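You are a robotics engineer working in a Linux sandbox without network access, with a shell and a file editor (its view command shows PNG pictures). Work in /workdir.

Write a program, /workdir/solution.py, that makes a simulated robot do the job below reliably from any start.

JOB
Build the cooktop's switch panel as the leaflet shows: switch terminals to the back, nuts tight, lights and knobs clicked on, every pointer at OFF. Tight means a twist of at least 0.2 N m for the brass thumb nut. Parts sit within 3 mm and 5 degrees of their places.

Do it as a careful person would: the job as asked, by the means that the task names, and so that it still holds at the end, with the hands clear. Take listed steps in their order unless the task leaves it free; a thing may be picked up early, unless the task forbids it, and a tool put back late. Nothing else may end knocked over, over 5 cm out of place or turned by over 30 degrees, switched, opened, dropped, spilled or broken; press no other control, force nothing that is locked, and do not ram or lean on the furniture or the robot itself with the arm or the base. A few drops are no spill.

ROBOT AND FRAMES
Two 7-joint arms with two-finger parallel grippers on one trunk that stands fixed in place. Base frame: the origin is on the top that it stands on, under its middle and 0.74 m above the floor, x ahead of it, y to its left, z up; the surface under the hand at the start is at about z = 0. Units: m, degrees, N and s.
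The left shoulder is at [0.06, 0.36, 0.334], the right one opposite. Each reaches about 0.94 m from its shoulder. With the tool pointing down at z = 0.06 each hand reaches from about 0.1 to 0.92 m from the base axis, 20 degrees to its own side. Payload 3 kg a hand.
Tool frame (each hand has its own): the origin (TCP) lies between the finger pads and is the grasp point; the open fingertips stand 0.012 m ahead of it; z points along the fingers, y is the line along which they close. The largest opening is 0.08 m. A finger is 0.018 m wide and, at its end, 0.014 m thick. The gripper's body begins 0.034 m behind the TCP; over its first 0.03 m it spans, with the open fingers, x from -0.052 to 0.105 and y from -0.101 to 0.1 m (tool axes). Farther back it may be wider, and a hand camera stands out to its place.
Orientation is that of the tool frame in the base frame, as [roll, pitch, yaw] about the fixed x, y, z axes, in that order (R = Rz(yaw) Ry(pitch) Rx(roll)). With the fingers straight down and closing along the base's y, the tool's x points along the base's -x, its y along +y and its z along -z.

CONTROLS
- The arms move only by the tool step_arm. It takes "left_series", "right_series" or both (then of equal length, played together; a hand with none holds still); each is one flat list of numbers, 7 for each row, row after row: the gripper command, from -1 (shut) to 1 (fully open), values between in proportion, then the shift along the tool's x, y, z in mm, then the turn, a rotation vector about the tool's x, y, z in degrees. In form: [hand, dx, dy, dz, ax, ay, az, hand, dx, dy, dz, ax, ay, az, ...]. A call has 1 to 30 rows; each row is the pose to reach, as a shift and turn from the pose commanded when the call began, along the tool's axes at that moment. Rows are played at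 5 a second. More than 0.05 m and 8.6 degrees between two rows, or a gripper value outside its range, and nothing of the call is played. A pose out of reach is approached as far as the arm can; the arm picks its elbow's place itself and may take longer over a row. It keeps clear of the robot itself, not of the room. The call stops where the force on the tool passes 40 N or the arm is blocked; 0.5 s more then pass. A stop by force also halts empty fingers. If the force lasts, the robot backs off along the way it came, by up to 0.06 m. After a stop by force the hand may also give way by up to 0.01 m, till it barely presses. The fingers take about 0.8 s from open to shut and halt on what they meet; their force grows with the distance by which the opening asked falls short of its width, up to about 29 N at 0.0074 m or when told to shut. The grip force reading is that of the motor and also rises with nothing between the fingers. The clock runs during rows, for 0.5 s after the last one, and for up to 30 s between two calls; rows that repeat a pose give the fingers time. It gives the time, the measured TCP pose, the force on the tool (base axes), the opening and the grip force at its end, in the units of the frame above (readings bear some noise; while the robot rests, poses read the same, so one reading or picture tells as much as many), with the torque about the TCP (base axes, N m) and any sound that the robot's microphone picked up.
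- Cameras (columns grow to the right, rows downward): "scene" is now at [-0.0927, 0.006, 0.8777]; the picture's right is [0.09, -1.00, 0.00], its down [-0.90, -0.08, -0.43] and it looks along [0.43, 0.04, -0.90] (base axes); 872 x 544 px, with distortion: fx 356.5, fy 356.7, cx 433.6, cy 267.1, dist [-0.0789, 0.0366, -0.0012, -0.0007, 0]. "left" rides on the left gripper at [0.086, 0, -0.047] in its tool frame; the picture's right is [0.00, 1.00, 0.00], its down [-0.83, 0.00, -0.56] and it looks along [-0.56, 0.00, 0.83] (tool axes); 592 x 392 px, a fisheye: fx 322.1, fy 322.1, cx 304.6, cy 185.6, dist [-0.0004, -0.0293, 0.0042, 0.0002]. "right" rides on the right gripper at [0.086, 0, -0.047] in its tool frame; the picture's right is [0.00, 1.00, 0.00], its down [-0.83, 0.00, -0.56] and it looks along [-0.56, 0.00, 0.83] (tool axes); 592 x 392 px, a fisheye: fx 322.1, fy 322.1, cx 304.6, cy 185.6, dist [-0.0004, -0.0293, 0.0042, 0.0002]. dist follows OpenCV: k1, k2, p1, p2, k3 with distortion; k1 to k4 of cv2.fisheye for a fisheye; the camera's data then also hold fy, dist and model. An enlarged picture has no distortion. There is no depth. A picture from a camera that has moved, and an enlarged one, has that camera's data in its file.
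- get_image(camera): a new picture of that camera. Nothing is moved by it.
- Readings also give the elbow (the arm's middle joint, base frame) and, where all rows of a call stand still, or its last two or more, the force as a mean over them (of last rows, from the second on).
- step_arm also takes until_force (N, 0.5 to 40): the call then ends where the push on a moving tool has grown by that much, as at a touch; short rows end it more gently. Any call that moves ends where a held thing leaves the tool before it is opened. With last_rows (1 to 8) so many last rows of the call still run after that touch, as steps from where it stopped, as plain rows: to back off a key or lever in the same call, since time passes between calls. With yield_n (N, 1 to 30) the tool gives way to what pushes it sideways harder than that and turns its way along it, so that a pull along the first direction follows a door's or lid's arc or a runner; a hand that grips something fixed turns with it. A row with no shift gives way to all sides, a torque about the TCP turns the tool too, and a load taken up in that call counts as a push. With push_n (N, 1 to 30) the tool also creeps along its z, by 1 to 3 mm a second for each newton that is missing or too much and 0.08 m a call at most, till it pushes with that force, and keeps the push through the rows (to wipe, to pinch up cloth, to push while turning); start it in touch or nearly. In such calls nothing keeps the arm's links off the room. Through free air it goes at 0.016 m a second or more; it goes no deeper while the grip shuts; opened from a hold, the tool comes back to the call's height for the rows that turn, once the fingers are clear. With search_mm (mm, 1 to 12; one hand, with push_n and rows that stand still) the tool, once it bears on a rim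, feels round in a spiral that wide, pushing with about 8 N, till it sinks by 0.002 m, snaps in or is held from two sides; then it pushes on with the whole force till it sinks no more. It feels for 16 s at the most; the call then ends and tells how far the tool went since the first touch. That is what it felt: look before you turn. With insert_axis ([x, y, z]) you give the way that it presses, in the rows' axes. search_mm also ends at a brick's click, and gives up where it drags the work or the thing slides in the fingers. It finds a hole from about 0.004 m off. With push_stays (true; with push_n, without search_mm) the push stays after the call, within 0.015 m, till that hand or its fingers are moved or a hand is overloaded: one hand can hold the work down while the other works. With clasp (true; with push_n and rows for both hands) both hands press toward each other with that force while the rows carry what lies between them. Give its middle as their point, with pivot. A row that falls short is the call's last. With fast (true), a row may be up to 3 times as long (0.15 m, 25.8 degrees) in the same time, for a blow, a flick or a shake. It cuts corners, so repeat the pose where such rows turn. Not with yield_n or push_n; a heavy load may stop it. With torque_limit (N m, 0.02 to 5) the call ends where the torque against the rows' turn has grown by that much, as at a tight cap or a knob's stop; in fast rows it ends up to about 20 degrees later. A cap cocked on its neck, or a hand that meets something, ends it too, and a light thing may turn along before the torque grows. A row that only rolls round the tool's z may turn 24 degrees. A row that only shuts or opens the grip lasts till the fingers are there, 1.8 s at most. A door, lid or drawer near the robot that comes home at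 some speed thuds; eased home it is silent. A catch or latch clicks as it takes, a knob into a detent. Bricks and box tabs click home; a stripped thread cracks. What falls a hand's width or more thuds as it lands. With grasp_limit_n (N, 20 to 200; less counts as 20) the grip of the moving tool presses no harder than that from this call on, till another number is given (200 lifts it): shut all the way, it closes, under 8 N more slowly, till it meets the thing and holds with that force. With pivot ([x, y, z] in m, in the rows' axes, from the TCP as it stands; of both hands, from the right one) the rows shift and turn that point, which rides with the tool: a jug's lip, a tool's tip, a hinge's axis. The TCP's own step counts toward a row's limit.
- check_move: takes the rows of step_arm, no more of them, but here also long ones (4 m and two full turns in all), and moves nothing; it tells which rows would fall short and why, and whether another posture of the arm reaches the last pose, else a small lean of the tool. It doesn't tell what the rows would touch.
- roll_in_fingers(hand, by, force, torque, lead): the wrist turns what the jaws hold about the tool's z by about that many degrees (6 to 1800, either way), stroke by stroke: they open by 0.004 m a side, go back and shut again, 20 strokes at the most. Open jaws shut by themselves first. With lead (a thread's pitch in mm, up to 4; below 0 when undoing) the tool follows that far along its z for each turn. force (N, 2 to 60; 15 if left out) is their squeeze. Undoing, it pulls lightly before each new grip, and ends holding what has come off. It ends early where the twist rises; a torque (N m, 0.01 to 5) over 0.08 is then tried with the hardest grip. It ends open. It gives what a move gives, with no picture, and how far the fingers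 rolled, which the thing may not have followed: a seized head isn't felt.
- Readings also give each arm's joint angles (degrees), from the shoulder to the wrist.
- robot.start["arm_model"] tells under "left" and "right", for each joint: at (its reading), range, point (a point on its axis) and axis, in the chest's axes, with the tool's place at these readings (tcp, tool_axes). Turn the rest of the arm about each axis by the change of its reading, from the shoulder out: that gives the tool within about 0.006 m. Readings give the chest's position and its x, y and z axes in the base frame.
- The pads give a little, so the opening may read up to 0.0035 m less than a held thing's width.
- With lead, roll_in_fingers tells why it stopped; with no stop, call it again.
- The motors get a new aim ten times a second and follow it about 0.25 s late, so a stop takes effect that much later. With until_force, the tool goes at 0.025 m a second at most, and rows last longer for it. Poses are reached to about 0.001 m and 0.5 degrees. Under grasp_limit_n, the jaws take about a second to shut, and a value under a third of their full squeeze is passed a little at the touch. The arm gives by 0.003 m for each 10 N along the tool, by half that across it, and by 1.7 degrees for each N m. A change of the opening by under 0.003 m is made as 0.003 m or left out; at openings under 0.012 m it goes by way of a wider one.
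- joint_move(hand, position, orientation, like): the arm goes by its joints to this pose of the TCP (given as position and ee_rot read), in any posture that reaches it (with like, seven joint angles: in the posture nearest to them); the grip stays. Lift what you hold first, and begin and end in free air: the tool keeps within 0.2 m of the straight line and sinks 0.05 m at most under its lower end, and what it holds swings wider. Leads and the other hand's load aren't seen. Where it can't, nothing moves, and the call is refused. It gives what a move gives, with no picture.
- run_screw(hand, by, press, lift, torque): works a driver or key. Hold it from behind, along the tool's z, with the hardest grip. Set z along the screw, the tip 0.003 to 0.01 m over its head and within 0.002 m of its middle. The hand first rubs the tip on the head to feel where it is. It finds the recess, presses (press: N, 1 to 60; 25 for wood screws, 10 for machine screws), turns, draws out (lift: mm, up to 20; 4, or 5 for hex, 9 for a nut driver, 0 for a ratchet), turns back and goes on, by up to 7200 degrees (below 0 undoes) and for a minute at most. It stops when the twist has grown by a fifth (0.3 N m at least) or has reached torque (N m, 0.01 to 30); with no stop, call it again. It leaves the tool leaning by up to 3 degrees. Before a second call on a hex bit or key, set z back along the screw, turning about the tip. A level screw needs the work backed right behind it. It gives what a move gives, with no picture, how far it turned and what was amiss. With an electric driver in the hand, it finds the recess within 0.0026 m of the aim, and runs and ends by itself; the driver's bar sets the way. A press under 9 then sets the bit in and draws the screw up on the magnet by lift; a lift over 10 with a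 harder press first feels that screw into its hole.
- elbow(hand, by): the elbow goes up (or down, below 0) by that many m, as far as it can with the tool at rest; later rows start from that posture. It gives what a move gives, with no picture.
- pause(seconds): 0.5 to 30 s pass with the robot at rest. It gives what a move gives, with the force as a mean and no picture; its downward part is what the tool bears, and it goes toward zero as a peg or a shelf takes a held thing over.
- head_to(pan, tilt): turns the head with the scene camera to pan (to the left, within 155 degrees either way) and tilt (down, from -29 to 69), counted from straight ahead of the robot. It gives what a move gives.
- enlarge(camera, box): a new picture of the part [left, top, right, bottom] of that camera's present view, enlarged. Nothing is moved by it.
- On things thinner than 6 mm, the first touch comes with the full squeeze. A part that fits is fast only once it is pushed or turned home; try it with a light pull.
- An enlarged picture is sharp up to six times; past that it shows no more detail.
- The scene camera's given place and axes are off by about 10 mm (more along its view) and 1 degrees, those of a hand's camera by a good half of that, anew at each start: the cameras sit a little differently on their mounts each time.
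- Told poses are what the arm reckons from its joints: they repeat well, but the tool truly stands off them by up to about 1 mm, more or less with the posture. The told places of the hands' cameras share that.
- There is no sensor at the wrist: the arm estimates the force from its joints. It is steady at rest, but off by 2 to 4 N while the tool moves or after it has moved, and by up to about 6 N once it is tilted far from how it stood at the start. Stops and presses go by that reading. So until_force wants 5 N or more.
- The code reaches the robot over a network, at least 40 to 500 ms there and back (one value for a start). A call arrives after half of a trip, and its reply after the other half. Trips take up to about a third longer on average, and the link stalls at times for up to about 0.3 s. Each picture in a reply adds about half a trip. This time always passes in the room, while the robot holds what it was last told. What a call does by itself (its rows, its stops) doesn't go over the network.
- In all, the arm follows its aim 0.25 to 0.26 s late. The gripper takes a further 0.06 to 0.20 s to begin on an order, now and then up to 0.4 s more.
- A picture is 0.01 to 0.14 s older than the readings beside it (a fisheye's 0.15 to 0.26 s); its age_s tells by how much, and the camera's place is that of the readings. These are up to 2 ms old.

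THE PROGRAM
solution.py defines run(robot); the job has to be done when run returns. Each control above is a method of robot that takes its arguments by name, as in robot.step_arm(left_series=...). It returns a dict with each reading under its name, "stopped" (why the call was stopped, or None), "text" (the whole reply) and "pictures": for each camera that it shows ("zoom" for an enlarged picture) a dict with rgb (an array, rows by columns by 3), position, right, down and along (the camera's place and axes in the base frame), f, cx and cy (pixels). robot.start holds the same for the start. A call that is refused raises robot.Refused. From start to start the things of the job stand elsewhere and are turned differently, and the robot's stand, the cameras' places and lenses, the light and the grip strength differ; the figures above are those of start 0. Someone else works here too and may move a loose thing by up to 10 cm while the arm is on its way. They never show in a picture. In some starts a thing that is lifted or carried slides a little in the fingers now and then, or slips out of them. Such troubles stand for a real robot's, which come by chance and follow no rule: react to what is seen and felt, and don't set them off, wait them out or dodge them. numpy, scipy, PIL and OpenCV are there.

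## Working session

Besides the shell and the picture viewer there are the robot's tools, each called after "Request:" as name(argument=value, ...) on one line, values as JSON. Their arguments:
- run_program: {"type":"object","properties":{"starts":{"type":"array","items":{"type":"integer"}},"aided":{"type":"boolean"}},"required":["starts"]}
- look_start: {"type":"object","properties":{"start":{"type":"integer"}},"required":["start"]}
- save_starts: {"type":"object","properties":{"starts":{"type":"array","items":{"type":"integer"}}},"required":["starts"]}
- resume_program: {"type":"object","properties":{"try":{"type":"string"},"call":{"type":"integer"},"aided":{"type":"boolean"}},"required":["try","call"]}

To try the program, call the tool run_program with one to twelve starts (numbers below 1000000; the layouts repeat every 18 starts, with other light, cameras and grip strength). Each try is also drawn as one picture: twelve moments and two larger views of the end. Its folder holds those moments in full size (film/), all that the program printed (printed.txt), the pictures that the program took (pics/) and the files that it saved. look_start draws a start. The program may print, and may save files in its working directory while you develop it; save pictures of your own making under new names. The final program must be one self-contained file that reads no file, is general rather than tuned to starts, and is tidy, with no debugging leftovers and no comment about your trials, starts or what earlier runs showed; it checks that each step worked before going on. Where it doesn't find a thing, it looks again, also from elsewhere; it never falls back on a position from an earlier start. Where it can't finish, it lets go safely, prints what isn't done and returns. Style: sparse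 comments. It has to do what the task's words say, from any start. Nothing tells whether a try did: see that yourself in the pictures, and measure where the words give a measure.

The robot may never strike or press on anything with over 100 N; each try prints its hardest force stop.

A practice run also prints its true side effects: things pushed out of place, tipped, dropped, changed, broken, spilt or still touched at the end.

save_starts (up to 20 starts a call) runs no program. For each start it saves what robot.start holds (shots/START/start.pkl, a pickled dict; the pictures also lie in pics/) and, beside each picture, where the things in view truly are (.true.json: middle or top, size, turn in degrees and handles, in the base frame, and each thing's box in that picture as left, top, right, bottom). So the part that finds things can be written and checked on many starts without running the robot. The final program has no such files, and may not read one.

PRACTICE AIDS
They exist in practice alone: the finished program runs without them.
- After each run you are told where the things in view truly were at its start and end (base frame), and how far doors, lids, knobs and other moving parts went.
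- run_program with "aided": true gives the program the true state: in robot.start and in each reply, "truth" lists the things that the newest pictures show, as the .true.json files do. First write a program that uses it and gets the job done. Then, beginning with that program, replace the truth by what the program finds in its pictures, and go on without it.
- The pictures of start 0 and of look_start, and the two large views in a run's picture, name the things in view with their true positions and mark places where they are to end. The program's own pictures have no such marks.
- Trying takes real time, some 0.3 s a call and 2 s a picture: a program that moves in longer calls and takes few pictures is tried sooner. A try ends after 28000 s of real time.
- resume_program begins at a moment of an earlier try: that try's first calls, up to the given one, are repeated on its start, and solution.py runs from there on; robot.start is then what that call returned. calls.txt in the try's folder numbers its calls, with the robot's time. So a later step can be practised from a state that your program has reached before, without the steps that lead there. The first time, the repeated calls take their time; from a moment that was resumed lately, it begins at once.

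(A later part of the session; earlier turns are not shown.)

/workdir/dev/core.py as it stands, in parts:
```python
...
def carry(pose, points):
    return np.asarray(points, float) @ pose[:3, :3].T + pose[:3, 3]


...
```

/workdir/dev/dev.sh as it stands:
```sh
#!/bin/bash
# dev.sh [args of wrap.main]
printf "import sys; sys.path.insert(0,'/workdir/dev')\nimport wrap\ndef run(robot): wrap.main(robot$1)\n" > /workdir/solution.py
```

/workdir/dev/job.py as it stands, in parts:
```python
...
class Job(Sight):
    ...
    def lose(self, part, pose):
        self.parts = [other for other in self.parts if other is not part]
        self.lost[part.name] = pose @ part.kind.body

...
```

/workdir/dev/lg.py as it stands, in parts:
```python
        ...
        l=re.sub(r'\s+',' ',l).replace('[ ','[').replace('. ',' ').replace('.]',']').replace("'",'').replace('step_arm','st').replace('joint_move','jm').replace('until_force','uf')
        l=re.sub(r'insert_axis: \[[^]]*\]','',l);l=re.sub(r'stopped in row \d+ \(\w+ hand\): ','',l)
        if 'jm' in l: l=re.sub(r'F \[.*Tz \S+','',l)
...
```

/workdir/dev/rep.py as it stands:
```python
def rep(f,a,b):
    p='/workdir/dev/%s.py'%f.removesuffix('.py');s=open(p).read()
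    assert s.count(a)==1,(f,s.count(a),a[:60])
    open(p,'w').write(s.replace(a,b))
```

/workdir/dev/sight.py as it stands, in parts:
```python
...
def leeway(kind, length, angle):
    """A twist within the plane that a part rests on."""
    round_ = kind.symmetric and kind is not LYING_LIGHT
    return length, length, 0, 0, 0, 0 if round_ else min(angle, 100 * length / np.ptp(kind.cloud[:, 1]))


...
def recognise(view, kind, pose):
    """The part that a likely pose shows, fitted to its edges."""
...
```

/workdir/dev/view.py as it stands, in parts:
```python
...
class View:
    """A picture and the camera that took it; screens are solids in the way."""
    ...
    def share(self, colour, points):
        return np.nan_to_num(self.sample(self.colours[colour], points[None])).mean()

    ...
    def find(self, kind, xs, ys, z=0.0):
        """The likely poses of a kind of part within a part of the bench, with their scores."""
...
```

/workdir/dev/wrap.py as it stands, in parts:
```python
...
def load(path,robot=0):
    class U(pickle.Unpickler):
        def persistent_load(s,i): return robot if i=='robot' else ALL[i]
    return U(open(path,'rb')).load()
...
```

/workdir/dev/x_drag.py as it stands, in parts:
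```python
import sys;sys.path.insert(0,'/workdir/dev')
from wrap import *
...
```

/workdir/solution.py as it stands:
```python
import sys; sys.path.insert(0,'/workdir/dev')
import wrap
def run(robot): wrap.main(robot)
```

View /workdir/pics/t.png

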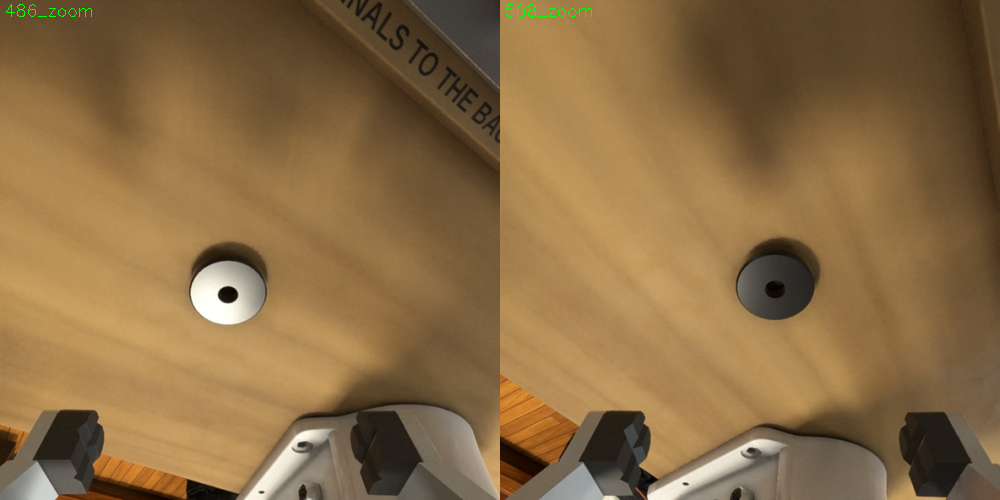

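```bash
cd /workdir/dev; cat > /tmp/g.py <<'EOF'
import sys,json;sys.path.insert(0,'/workdir/dev')
from job import *
d=json.load(open('/workdir/runs/047_start13/pics/486_zoom.json'));d['rgb']=cv2.imread('/workdir/runs/047_start13/pics/486_zoom.png')[...,::-1].copy()
v=View(d)
for k in (RING,KNOB,NUT):
    for sc,p in v.find(k,(20,260),(-280,-40))[:2]:
        r=recognise(v,k,p);print(k.name,round(sc,2),p[:2,3].round(),round(r.score,2),fit([v],k,p,leeway(k,3,10))[1],v.share('black',carry(p,k.looks[0][2])))
EOF
python /tmp/g.py
```

```text
ring 0.41 [ 144. -158.] 0.3 0.4925373134328358 0.5403143
ring 0.25 [  67. -287.] 0.15 0.3014705882352941 0.49590138
knob 0.21 [ 143. -161.] 0.13 0.2768361581920904 0.5
knob 0.14 [  62. -283.] 0.12 0.33689839572192515 0.49988604
```

```bash
cd /workdir/dev; python - <<'EOF'
from rep import rep
rep('job','''            self.lose(part, expected)
''','''            self.barred.append(way)
            self.lose(part, expected)
''')
EOF
./dev.sh ""
```

```text
(no output)
```

Request:
run_program(starts=[5,4], aided=true)

```text
start 5: the program ran to its end; ended at 991 s after 368 calls; force stops 2, the hardest at 72 N; side effects: none; picture: runs/048_start5/film.png
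truly, at the start (base frame, m): brown burner switch middle [0.126, 0.205, 0.026], turned -101.0 degrees; white burner switch middle [0.243, 0.309, 0.026], turned -81.0 degrees; brown burner switch middle [0.31, 0.234, 0.026], turned -147.0 degrees; white burner switch middle [0.347, 0.357, 0.026], turned 31.0 degrees; dial plate middle [0.393, -0.013, 0.018], turned -86.0 degrees; dial ring middle [0.088, -0.038, 0.005], turned -76.0 degrees; dial ring middle [0.486, -0.376, 0.005], turned -114.0 degrees; dial ring middle [0.439, -0.45, 0.005], turned -150.0 degrees; dial ring middle [0.003, -0.225, 0.005], turned -137.0 degrees; brass thumb nut middle [0.272, -0.366, 0.008], turned 66.0 degrees; red pilot light middle [0.462, 0.358, 0.006], turned -95.0 degrees; orange pilot light middle [0.409, 0.188, 0.007], turned -62.0 degrees; burner knob middle [0.356, -0.236, 0.012], turned 3.0 degrees; burner knob middle [0.374, -0.32, 0.012], turned -146.0 degrees; burner knob middle [0.517, -0.29, 0.012], turned -96.0 degrees; burner knob middle [0.596, -0.271, 0.012], turned 29.0 degrees
truly, at the end (base frame, m): brown burner switch middle [0.258, -0.048, 0.041], turned -90.0 degrees; white burner switch middle [0.257, -0.113, 0.041], turned -90.0 degrees; brown burner switch middle [0.258, 0.084, 0.041], turned -90.0 degrees; white burner switch middle [0.258, 0.018, 0.041], turned -90.0 degrees; dial plate middle [0.253, -0.014, 0.043], turned -90.0 degrees; dial ring middle [0.088, -0.038, 0.005], turned -76.0 degrees; dial ring middle [0.486, -0.376, 0.005], turned -114.0 degrees; dial ring middle [0.439, -0.45, 0.005], turned -150.0 degrees; dial ring middle [0.003, -0.225, 0.005], turned -137.0 degrees; brass thumb nut middle [0.253, 0.137, 0.052], turned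 -19.0 degrees; brass thumb nut middle [0.253, -0.167, 0.055], turned -166.0 degrees; red pilot light middle [0.462, 0.358, 0.006], turned -95.0 degrees; orange pilot light middle [0.409, 0.188, 0.007], turned -62.0 degrees; burner knob middle [0.356, -0.236, 0.012], turned 3.0 degrees; burner knob middle [0.374, -0.32, 0.012], turned -146.0 degrees; burner knob middle [0.517, -0.29, 0.012], turned -96.0 degrees
Trying again: the right arm was stopped on its way.
Trying again: the nut at -152 mm did not get tight.
Trying again: the nut slipped out of the fingers.
Trying again: a part slipped out of the fingers.
Trying again: a part slipped out of the fingers.
Trying again: a part slipped out of the fingers.
Trying again: a part slipped out of the fingers.
Trying again: a part slipped out of the fingers.
FAILED 6 LookupError('too many troubles')
done at 991.0 []

start 4: the program ran to its end; ended at 703 s after 295 calls; force stops 3, the hardest at 67 N; side effects: none; picture: runs/048_start4/film.png
truly, at the start (base frame, m): brown burner switch middle [0.307, 0.306, 0.026], turned -94.0 degrees; white burner switch middle [0.196, 0.403, 0.026], turned -14.0 degrees; brown burner switch middle [0.395, 0.283, 0.026], turned 74.0 degrees; white burner switch middle [0.331, 0.401, 0.026], turned -14.0 degrees; dial plate middle [0.454, 0.035, 0.018], turned -85.0 degrees; dial ring middle [0.386, -0.333, 0.005], turned -7.0 degrees; dial ring middle [0.203, -0.183, 0.005], turned -20.0 degrees; dial ring middle [0.181, -0.069, 0.005], turned -102.0 degrees; dial ring middle [0.235, -0.283, 0.005], turned 62.0 degrees; brass thumb nut middle [0.231, -0.361, 0.008], turned 102.0 degrees; brass thumb nut middle [0.338, -0.434, 0.008], turned 95.0 degrees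; red pilot light middle [0.574, 0.335, 0.007], turned 115.0 degrees; orange pilot light middle [0.528, 0.302, 0.007], turned -50.0 degrees; burner knob middle [0.315, -0.257, 0.012], turned -101.0 degrees; burner knob middle [0.381, -0.248, 0.012], turned 166.0 degrees; burner knob middle [0.441, -0.257, 0.012], turned 97.0 degrees
truly, at the end (base frame, m): brown burner switch middle [0.308, 0.001, 0.041], turned -90.0 degrees; white burner switch middle [0.307, -0.065, 0.041], turned -90.0 degrees; brown burner switch middle [0.308, 0.134, 0.041], turned -90.0 degrees; white burner switch middle [0.308, 0.067, 0.041], turned -90.0 degrees; dial plate middle [0.303, 0.034, 0.043], turned -90.0 degrees; dial ring middle [0.386, -0.333, 0.005], turned -7.0 degrees; dial ring middle [0.203, -0.183, 0.005], turned -20.0 degrees; dial ring middle [0.181, -0.069, 0.005], turned -102.0 degrees; dial ring middle [0.235, -0.283, 0.005], turned 62.0 degrees; brass thumb nut middle [0.303, 0.187, 0.054], turned 45.0 degrees; brass thumb nut middle [0.338, -0.434, 0.008], turned 95.0 degrees; red pilot light middle [0.574, 0.335, 0.007], turned 115.0 degrees; orange pilot light middle [0.528, 0.302, 0.007], turned -50.0 degrees; burner knob middle [0.315, -0.257, 0.012], turned -101.0 degrees; burner knob middle [0.381, -0.248, 0.012], turned 166.0 degrees; burner knob middle [0.441, -0.257, 0.012], turned 97.0 degrees
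Trying again: the white switch is not where it was.
Trying again: the nut at +152 mm did not get tight.
Trying again: the nut slipped out of the fingers.
Trying again: the right arm was stopped on its way.
Trying again: the nut slipped out of the fingers.
Trying again: a part slipped out of the fingers.
Trying again: a part slipped out of the fingers.
Trying again: a part slipped out of the fingers.
FAILED 5 LookupError('too many troubles')
done at 703.1 []
```

```bash
cd /workdir; awk '/CHECKPOINT 5 /{f=1} f' runs/048_start4/log.txt | sed -E 's/  */ /g; s/stopped in row//; s/\((right|left) hand\): //' | cut -c1-210 | head -84 | tail -74
```

```text
[192 344s] enlarge {'camera': 'left', 'box': [179, 193, 463, 392]}
[192 344s] ## GRASPED nut 0.91 [-0.3 0.2 0.4 -1.1] true-est [ 1.1 -0.2 0.5] yaw -166.1
[193 346s] step_arm l [ 230. -361.6 28. ] gap 24.0 F [ 0.1 -0.9 -1.8] Tz 0.05 
[194 346s] ## LINE [[230, -362, 29], [332, -294, 48], [372, -159, 40], [412, -23, 31], [346, 103, 87], [303, 187, 85]]
[195 353s] step_arm l [397.6 5.4 49.8] gap 24.0 F [ 0. -1.2 -1.8] Tz -0.09 
[196 356s] step_arm l [302.9 185.9 84.6] gap 24.0 F [-1.4 -1. -2.3] Tz 0.08 
[197 356s] enlarge {'camera': 'left', 'box': [187, 164, 471, 392]}
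[197 356s] ## LOAD nut 0.92 [ 0.1 0.4 -0.2 -0. ] 0.92 [ 0.3 0.4 -0.3 -0. ] 0.92 [ 0.6 0.4 -0.4 0.2] true-est [ 1.3 -1.2 0.1] yaw -165.9
[198 358s] step_arm l [303.3 185.9 78.4] gap 24.0 F [-1.1 -1.6 -2.3] Tz -0.05 
[199 360s] step_arm l {'until_force': 6} [303. 186.1 71.4] gap 24.0 F [-0.9 -1.3 -2.1] Tz -0.08  5 TOUCH 
[200 367s] step_arm l {'push_n': 8, 'search_mm': 4, 'insert_axis': [0.001745328365898309, 1.2240642527361345e-16, 0.9999984769132879]} [302.5 188. 66.1] gap 24.0 F [ 1.4 -0.2 -2.7] Tz -0.1  3 it sank and bears 
[200 367s] TEXT ["left joints allow a turn about the tool's z of: [10.0, -330.0]", 'the left tool went since the first touch: [-0.0006, 0.0022, -0.0049]', ' 3 it sank and bears again, or is held from two sides;
[201 368s] step_arm l [302.5 188. 66.1] gap 38.1 F [-0.9 -1.3 -1.2] Tz -0.08 
[202 369s] step_arm l [302.2 187.2 66. ] gap 38.1 F [-0.8 -0.7 -1.3] Tz -0.13 
[203 431s] roll_in_fingers l {'by': 1800, 'lead': 1, 'torque': 0.15} [300.4 185.6 73.8] gap 38.4 F [-1.7 -1.2 -1.2] Tz -0.02 
[203 431s] rolled 890.0
[204 432s] step_arm l [300.4 185.6 73.7] gap 38.4 F [-1.7 -1.4 -1. ] Tz -0.03 
[205 433s] step_arm l [302.9 187. 63.5] gap 38.4 F [-1.9 -1.9 -1.1] Tz 0.09 
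[206 471s] roll_in_fingers l {'by': 1310.0, 'lead': 1, 'torque': 0.15} [302.4 187.5 67.9] gap 24.3 F [-2.6 -0.4 -2.8] Tz -0.22 the force on the tool passed its limit at 67 N (the readings are from after the sto
[206 471s] rolled 501.0
[207 473s] step_arm l [302.5 187.5 67.8] gap 37.8 F [-1.5 -1.2 -1.7] Tz -0.22 
[208 474s] step_arm l [302. 187.1 61.8] gap 37.8 F [-1.3 -0.9 -0.6] Tz -0.04 
[209 476s] step_arm l [302.4 187.1 61.8] gap 37.8 F [-0.8 -1. -2.2] Tz -0.17 
[210 477s] step_arm l [302.4 187.2 61.7] gap 24.6 F [-2.6 0.9 2.3] Tz -0.19 
[211 486s] step_arm l {'torque_limit': 0.28} [302.6 187.5 61.7] gap 24.6 F [-2.6 -0.1 2.7] Tz 0.11  28 the torque grew by the amount asked 
[212 487s] step_arm l {'torque_limit': 0.56} [302.6 187.5 61.8] gap 24.6 F [ 3.8 0.6 -9.1] Tz 0.09 
[213 488s] step_arm l [302.5 186.6 62.6] gap 37.8 F [-0.7 -0.5 -1.1] Tz 0.09 
[214 493s] roll_in_fingers l {'by': -1751.0, 'lead': -1, 'force': 40} [301.5 187.5 67.5] gap 24.0 F [-4.5 -1.3 4.1] Tz 0.04 the force on the tool passed its limit at 64 N (the readings are from after the stop) 
[214 493s] rolled -14.0
[215 494s] step_arm l [301.5 187.5 67.5] gap 24.0 F [-3.1 -2.1 0.2] Tz 0.08 
[215 494s] ## RECOVER the nut at +152 mm did not get tight
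[216 494s] DROP a part slipped out of the fingers None None [array([303. , 186.6, 101.4]), array([ 188. , -901.4, 431.8])]
[216 494s] ## RECOVER the nut slipped out of the fingers
[217 497s] step_arm l [302.9 186.8 101.2] gap 33.0 F [-0.8 -1.5 -1.2] Tz -0.08 
[217 497s] ## SEARCH nut [302.87 186.61 85.2 ]
[218 498s] pause {'seconds': 0.5}
[218 498s] ## CHECKPOINT 5 call 218 18:05:31
[219 502s] joint_move l [530.3 466.2 282.7] gap 33.0 F [-1.6 -2.7 -2.5] Tz 0.02 J[-42. -12. 27. 140. 17. 44. -92.]
[220 505s] joint_move l [197.9 876.2 518.8] gap 33.0 F [ 0.4 -2.1 -1.5] Tz -0.1 J[-75. -12. -0. 108. 0. 72. -0.]
[221 507s] joint_move r [ 644.5 -406.7 343.8] gap 80.1 F [ 0.4 -0.7 3. ] Tz 0.02 J[ 27. 1. -31. 118. -8. 51. 26.]
[222 509s] joint_move r [276.2 172.7 178.7] gap 80.1 F [ 1.5 -0.2 1.3] Tz 0.08 J[ 67. 14. 2. 128. -16. 30. 52.]
[223 509s] enlarge {'camera': 'right', 'box': [167, 0, 472, 238]}
[224 512s] joint_move r [302.6 156.8 178.8] gap 80.1 F [-0.1 0.9 -0.3] Tz -0.1 J[ 55. 13. 10. 131. 7. 26. -32.]
[225 512s] enlarge {'camera': 'right', 'box': [166, 0, 452, 218]}
[226 516s] joint_move r [328.8 202.2 179.1] gap 80.1 F [-0.3 -0.5 0.9] Tz 0.11 J[ 58. 28. 5. 101. 5. 62. -150.]
[227 516s] enlarge {'camera': 'right', 'box': [168, 0, 473, 238]}
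[227 516s] ## LOCATE nut [303. 187. 37.] 3 0.91 (array([303., 186., 46.]), 'tilt 1') 10s []
[227 516s] ## PICK nut stray right [303.25 186.21] cost 8 ('staging', array([183.52, 82.09]), 'tilt 1')
[228 537s] joint_move r [303.8 186.9 103. ] gap 80.1 F [ 0.9 -1. 2.2] Tz 0.05 J[ 63. 28. 3. 117. -2. 35. -139.]
[230 538s] step_arm r [304. 186.9 103.1] gap 41.1 F [ 0.9 -0.2 2.4] Tz 0.1 
[231 539s] step_arm r [303.7 186.4 93.5] gap 41.1 F [1. 0.2 1. ] Tz 0.07 
[232 542s] step_arm r {'until_force': 10} [303.6 187.1 62.5] gap 41.1 F [ 0.4 -0.6 1.7] Tz 0.02 
[233 543s] step_arm r [303.4 187.3 62.5] gap 24.6 F [-0.2 0.4 1.8] Tz 0.05 
[234 544s] step_arm r [302.8 186.9 64.4] gap 24.6 F [ 1.9 12.1 -20.8] Tz 0.09 
[235 544s] ## LINE [[303, 187, 87], [259, 169, 87], [215, 152, 50], [195, 112, 29], [184, 83, 47]]
[236 545s] step_arm r [301.6 186.2 70.2] gap 23.7 F [-0.9 0.3 -0.2] Tz 0.04  2 the force on the tool passed its limit at 40 N (the readings are from after the 
[236 545s] ## RECOVER the right arm was stopped on its way
[237 545s] DROP a part slipped out of the fingers None None [array([198.6, 876.1, 518.8]), array([301.8, 186.1, 108. ])]
[237 545s] ## RECOVER the nut slipped out of the fingers
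[238 548s] step_arm r [301.7 185.9 107.9] gap 33.9 F [-0.5 -0.1 -0.5] Tz 0.0 
[238 548s] ## SEARCH nut [301.18 185.82 91.29]
[239 549s] pause {'seconds': 0.5}
[239 549s] ## CHECKPOINT 5 call 239 18:06:22
[240 555s] joint_move r [275.4 171.7 181.2] gap 33.9 F [0.3 0.5 0.5] Tz 0.02 J[ 69. 13. 0. 128. -15. 30. 51.]
[241 556s] step_arm r [275.5 171.6 181. ] gap 79.5 F [0.3 0.5 0.5] Tz 0.02 
[242 556s] enlarge {'camera': 'right', 'box': [167, 0, 473, 238]}
[243 559s] joint_move r [301.5 155.8 181.6] gap 79.5 F [-0.4 0.5 -0.5] Tz -0.22 J[ 55. 12. 9. 131. 8. 26. -32.]
[244 559s] enlarge {'camera': 'right', 'box': [166, 0, 451, 217]}
[245 563s] joint_move r [327.7 201.8 181.6] gap 79.5 F [-0.8 -0.1 -0.9] Tz -0.05 J[ 60. 28. 4. 101. 5. 61. -150.]
[246 563s] enlarge {'camera': 'right', 'box': [169, 0, 473, 239]}
[246 563s] ## LOCATE nut [301. 186. 40.] 3 0.93 (array([304., 186., 46.]), 'tilt 0') 18s []
[246 563s] ## PICK nut stray right [303.52 186.39] cost 7 ('staging', array([183.52, 82.09]), 'tilt 0')
[247 592s] joint_move r [304.2 187.1 103.4] gap 79.5 F [0.9 0.6 1. ] Tz -0.11 J[ 65. 28. 0. 117. 1. 36. -170.]
[249 594s] step_arm r [304.2 187.2 103.5] gap 40.5 F [1. 0.7 1.1] Tz -0.08 
```

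```bash
cd /workdir; awk '/CHECKPOINT 5 /{f=1} f' runs/048_start5/log.txt | grep -E "roll|torque_limit|search|until_force': 6|RECOVER|CHECKP" | grep -v TEXT | sed -E 's/  */ /g; s/stopped in row//; s/\((right|left) hand\): //' | cut -c1-200 | head -30; echo; grep -h -E "roll_in_fingers" -A1 runs/039*/log.txt runs/041*/log.txt runs/047*/log.txt | grep -v '^--' | sed -E 's/  */ /g; s/roll_in_fingers//' | paste - - | sed -E "s/, 'lead': 1, 'torque': 0.15//; s/\t\[[0-9]+ [0-9]+s\]//" | cut -c1-150
```

```text
[173 335s] ## CHECKPOINT 5 call 173 18:02:07
[187 363s] ## RECOVER the right arm was stopped on its way
[202 383s] step_arm r {'until_force': 6} [253.1 136.7 65.7] gap 24.3 F [2.3 0.4 0.6] Tz -0.03  6 TOUCH 
[205 449s] roll_in_fingers r {'by': 1800, 'lead': 1, 'torque': 0.15} [252.6 136.4 62.8] gap 38.4 F [-1.5 1.7 0.8] Tz 0.02 
[205 449s] rolled 1130.0
[208 513s] roll_in_fingers r {'by': 1070.0, 'lead': 1, 'torque': 0.15} [253.1 136.7 60.2] gap 38.4 F [0.8 1.4 1.1] Tz 0.05 
[208 513s] rolled 970.0
[211 539s] roll_in_fingers r {'by': 360, 'lead': 1, 'torque': 0.15} [253.1 136.3 59.4] gap 38.4 F [-1.2 0.5 0.9] Tz 0.06 the twist at the wrist rose to the torque asked for 
[211 539s] rolled 42.0
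[216 549s] step_arm r {'torque_limit': 0.28} [251.8 137.3 60.6] gap 24.1 F [-0.3 2. 0.1] Tz -0.04  13 the torque grew by the amount asked 
[217 552s] step_arm r {'torque_limit': 0.56} [252.9 136.8 60.7] gap 24.3 F [ 1.3 1.6 -0.1] Tz 0.0 
[223 559s] ## CHECKPOINT 6 call 223 18:05:56
[241 598s] step_arm r {'until_force': 6} [ 253.3 -167.9 65.8] gap 24.1 F [-1.5 0.5 0.8] Tz -0.09  6 TOUCH 
[244 663s] roll_in_fingers r {'by': 1800, 'lead': 1, 'torque': 0.15} [ 253.2 -166.3 71.5] gap 38.2 F [-0.6 0.5 1.2] Tz 0.12 
[244 663s] rolled 940.0
[247 691s] roll_in_fingers r {'by': 1260.0, 'lead': 1, 'torque': 0.15} [ 252.7 -167.4 68.3] gap 24.1 F [-1.8 -0.9 2.4] Tz 0.07 the force on the tool passed its limit at 64 N (the readings are from aft
[247 691s] rolled 207.0
[252 704s] step_arm r {'torque_limit': 0.28} [ 252.8 -167.4 62.8] gap 24.9 F [ 2.7 0. -0.9] Tz 0.02 
[253 705s] step_arm r {'torque_limit': 0.56} [ 252.8 -167.4 62.8] gap 24.9 F [ 1.6 -0.1 -1. ] Tz 0.05 
[257 712s] step_arm r {'torque_limit': 0.28} [ 253. -167.2 62.8] gap 24.1 F [-2. 2. 0.7] Tz 0.05  4 the torque grew by the amount asked 
[258 715s] step_arm r {'torque_limit': 0.56} [ 253.2 -167.2 62.7] gap 24.1 F [ 3.6 -1.2 -0.2] Tz 0.1 
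[260 723s] roll_in_fingers r {'by': -1507.0, 'lead': -1, 'force': 40} [ 252.9 -167.1 61.8] gap 24.3 F [-0.7 2.3 -1. ] Tz -0.07 the force on the tool passed its limit at 72 N (the readings are from aft
[260 723s] rolled -85.0
[261 724s] ## RECOVER the nut at -152 mm did not get tight
[262 724s] ## RECOVER the nut slipped out of the fingers
[264 729s] ## CHECKPOINT 6 call 264 18:08:45
[283 783s] ## RECOVER a part slipped out of the fingers
[286 788s] ## CHECKPOINT 6 call 286 18:09:45
[302 836s] ## RECOVER a part slipped out of the fingers
[305 841s] ## CHECKPOINT 6 call 305 18:10:42

[179 346s]  r {'by': 1800} [303.5 186.6 63.2] gap 38.5 F [-0.3 0.4 1. ] Tz 0.03  rolled 1020.0
[182 408s]  r {'by': 1180.0} [303.6 186.8 60.4] gap 38.5 F [-0.1 0.2 -0.3] Tz -0.08  rolled 900.0
[185 444s]  r {'by': 360} [303. 187.1 59.9] gap 38.5 F [-0.4 -0.1 0.8] Tz 0.16 the twist at the wrist rose to the torque asked for  rolled 235.0
[221 566s]  l {'by': 1800} [ 302.8 -116.6 63.4] gap 38.5 F [-0.3 -1.1 -0.5] Tz 0.01  rolled 1040.0
[224 628s]  l {'by': 1160.0} [ 302.9 -116.7 62.2] gap 38.5 F [-0.7 -0.8 -0.5] Tz -0.06  rolled 900.0
[227 664s]  l {'by': 360} [ 302.7 -116.7 59.4] gap 38.5 F [-0.1 -0.3 -0.6] Tz 0.1 the twist at the wrist rose to the torque asked for  rolled 209.0
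[281 690s]  r {'by': 1800} [ 303. -112.6 62.8] gap 38.5 F [-0.3 -0.2 -0.5] Tz -0.06  rolled 970.0
[284 754s]  r {'by': 1230.0} [ 303.1 -111.7 61.6] gap 38.5 F [-0.8 -0.2 -0.1] Tz -0.08  rolled 960.0
[287 790s]  r {'by': 360} [ 303. -113.5 59.6] gap 38.5 F [-0.3 0.2 0.7] Tz 0.05 the twist at the wrist rose to the torque asked for  rolled 209.0
[333 918s]  r {'by': 1800} [ 303.4 -416.9 64.5] gap 38.5 F [-1.3 -0.7 0.6] Tz -0.02  rolled 620.0
[336 981s]  r {'by': 1580.0} [ 303.3 -416.9 63.9] gap 38.5 F [-0.7 -0.8 -0.1] Tz -0.03  rolled 960.0
[339 1038s]  r {'by': 620.0} [ 303.1 -416.9 60. ] gap 38.5 F [ 0. -0.4 0.3] Tz -0.06 the twist at the wrist rose to the torque asked for  rolled 582.0
[220 444s]  r {'by': 1800} [303.1 -12.4 61.9] gap 38.5 F [-0.7 -1.8 -2. ] Tz 0.2  rolled 1140.0
[223 510s]  r {'by': 1060.0} [303. -12.5 60.2] gap 38.5 F [-0.9 -1.5 -1.1] Tz 0.05  rolled 900.0
[226 536s]  r {'by': 360} [303.3 -12.3 59.3] gap 38.5 F [-0.4 -1.9 -2.4] Tz 0.08 the twist at the wrist rose to the torque asked for  rolled 111.0
[276 679s]  r {'by': 1800} [ 303.5 -317. 62.7] gap 38.8 F [ 2.3 -0.9 -2.4] Tz -0.1  rolled 1170.0
[279 743s]  r {'by': 1030.0} [ 303.1 -316.5 60.7] gap 39.5 F [-0.3 -0.2 0.1] Tz 0.16  rolled 900.0
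[282 768s]  r {'by': 360} [ 303.6 -316.8 60. ] gap 38.5 F [ 0.1 -1.5 -0.7] Tz 0.13 the twist at the wrist rose to the torque asked for  rolled 64.0
[204 434s]  r {'by': 1800} [ 303.1 -112.7 64.1] gap 38.5 F [ 0.3 -2.2 -0.6] Tz 0.04  rolled 910.0
[207 498s]  r {'by': 1290.0} [ 303.2 -112. 60.1] gap 38.5 F [-0.8 -1.3 0.1] Tz 0.09  rolled 960.0
[210 535s]  r {'by': 360} [ 303.3 -112.6 59. ] gap 38.5 F [ 1.5 -1.6 0.4] Tz 0.06 the twist at the wrist rose to the torque asked for  rolled 286.0
[339 805s]  r {'by': 1800} [ 303.4 -416.9 64.4] gap 38.5 F [ 1.1 -0.5 0.2] Tz -0.07  rolled 630.0
[342 869s]  r {'by': 1570.0} [ 303.1 -416.8 61.9] gap 38.5 F [-1.3 -1.5 0.6] Tz 0.02  rolled 970.0
[345 926s]  r {'by': 600.0} [ 303.3 -416.5 61.2] gap 38.5 F [-0.2 -1.1 -0.1] Tz -0.14 the twist at the wrist rose to the torque asked for  rolled 560.
[240 559s]  r {'by': 1800} [302.4 -12.8 62.9] gap 38.4 F [ 0.4 1.5 -1.4] Tz 0.14  rolled 1050.0
[243 626s]  r {'by': 1150.0} [303.3 -12.5 60.9] gap 38.4 F [-3. 0.8 -1.5] Tz 0.19  rolled 990.0
[246 653s]  r {'by': 360} [303. -13.2 60. ] gap 38.5 F [-1.8 2.3 0.2] Tz 0.14 the twist at the wrist rose to the torque asked for  rolled 111.0
[279 774s]  r {'by': 1800} [ 303.1 -316.6 64.8] gap 38.9 F [-0.8 3.1 -0.1] Tz 0.14  rolled 970.0
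[282 837s]  r {'by': 1230.0} [ 302.8 -316.9 63.4] gap 38.4 F [-1.6 3.1 -1.5] Tz -0.03  rolled 880.0
[285 875s]  r {'by': 360} [ 303.5 -316.8 60.7] gap 38.4 F [-1.2 3.4 0.7] Tz 0.04 the twist at the wrist rose to the torque asked for  rolled 292.0
[194 428s]  r {'by': 1800} [253.1 136.6 62. ] gap 38.4 F [-1.2 -0.8 1.3] Tz 0.0  rolled 1200.0
[197 492s]  r {'by': 1000.0} [253.3 136.5 61.1] gap 38.4 F [-0.7 0.8 0.4] Tz 0.06  rolled 900.0
[200 517s]  r {'by': 360} [253.3 136.2 60.4] gap 38.4 F [-0.8 0.8 0.3] Tz 0.22 the twist at the wrist rose to the torque asked for  rolled 42.0
[235 638s]  r {'by': 1800} [ 253. -167.1 63.8] gap 38.4 F [-1.5 -0.2 1.4] Tz 0.13  rolled 1180.0
[238 702s]  r {'by': 1020.0} [ 253.1 -167.2 61. ] gap 38.4 F [-0.1 1.3 0.4] Tz 0.02  rolled 900.0
[241 728s]  r {'by': 360} [ 253.4 -167.6 60.2] gap 38.4 F [-0.6 -0.2 -0.1] Tz -0.08 the twist at the wrist rose to the torque asked for  rolled 64.0
```

```bash
cd /workdir; ls; ls dev; wc -l dev/*.py
```

```text
dev
dev_old4
pics
runs
shots
solution.py
start0
__pycache__
ba0.py
ba1.py
body.py
build.py
cal0.npy
cal0.pkl
core.py
dev.sh
ev.sh
ex.py
geo.py
job.py
kin.py
last.sh
lg.py
lib0.py
m.py
mech.py
mont.py
ov.py
panels.pkl
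parts.py
plan.py
rep.py
scenecal.pkl
show.py
sight.py
t_core.py
t_draw.py
t_find.py
t_guard.py
t_guard2.py
t_guard3.py
t_map.py
t_plan.py
t_scenecal.py
tl.py
tri.py
tru.py
view.py
wrap.py
x_drag.py
x_guard.py
    51 dev/ba0.py
    24 dev/ba1.py
    27 dev/body.py
    12 dev/build.py
   442 dev/core.py
    17 dev/ex.py
    50 dev/geo.py
   561 dev/job.py
    34 dev/kin.py
    10 dev/lg.py
    67 dev/lib0.py
    40 dev/m.py
    74 dev/mech.py
    17 dev/mont.py
    14 dev/ov.py
   258 dev/parts.py
   179 dev/plan.py
     4 dev/rep.py
    12 dev/show.py
   410 dev/sight.py
    11 dev/t_core.py
    11 dev/t_draw.py
    37 dev/t_find.py
    21 dev/t_guard.py
    33 dev/t_guard2.py
    41 dev/t_guard3.py
    11 dev/t_map.py
    51 dev/t_plan.py
    17 dev/t_scenecal.py
    10 dev/tl.py
    19 dev/tri.py
    20 dev/tru.py
   195 dev/view.py
   123 dev/wrap.py
    20 dev/x_drag.py
    23 dev/x_guard.py
  2946 total
```

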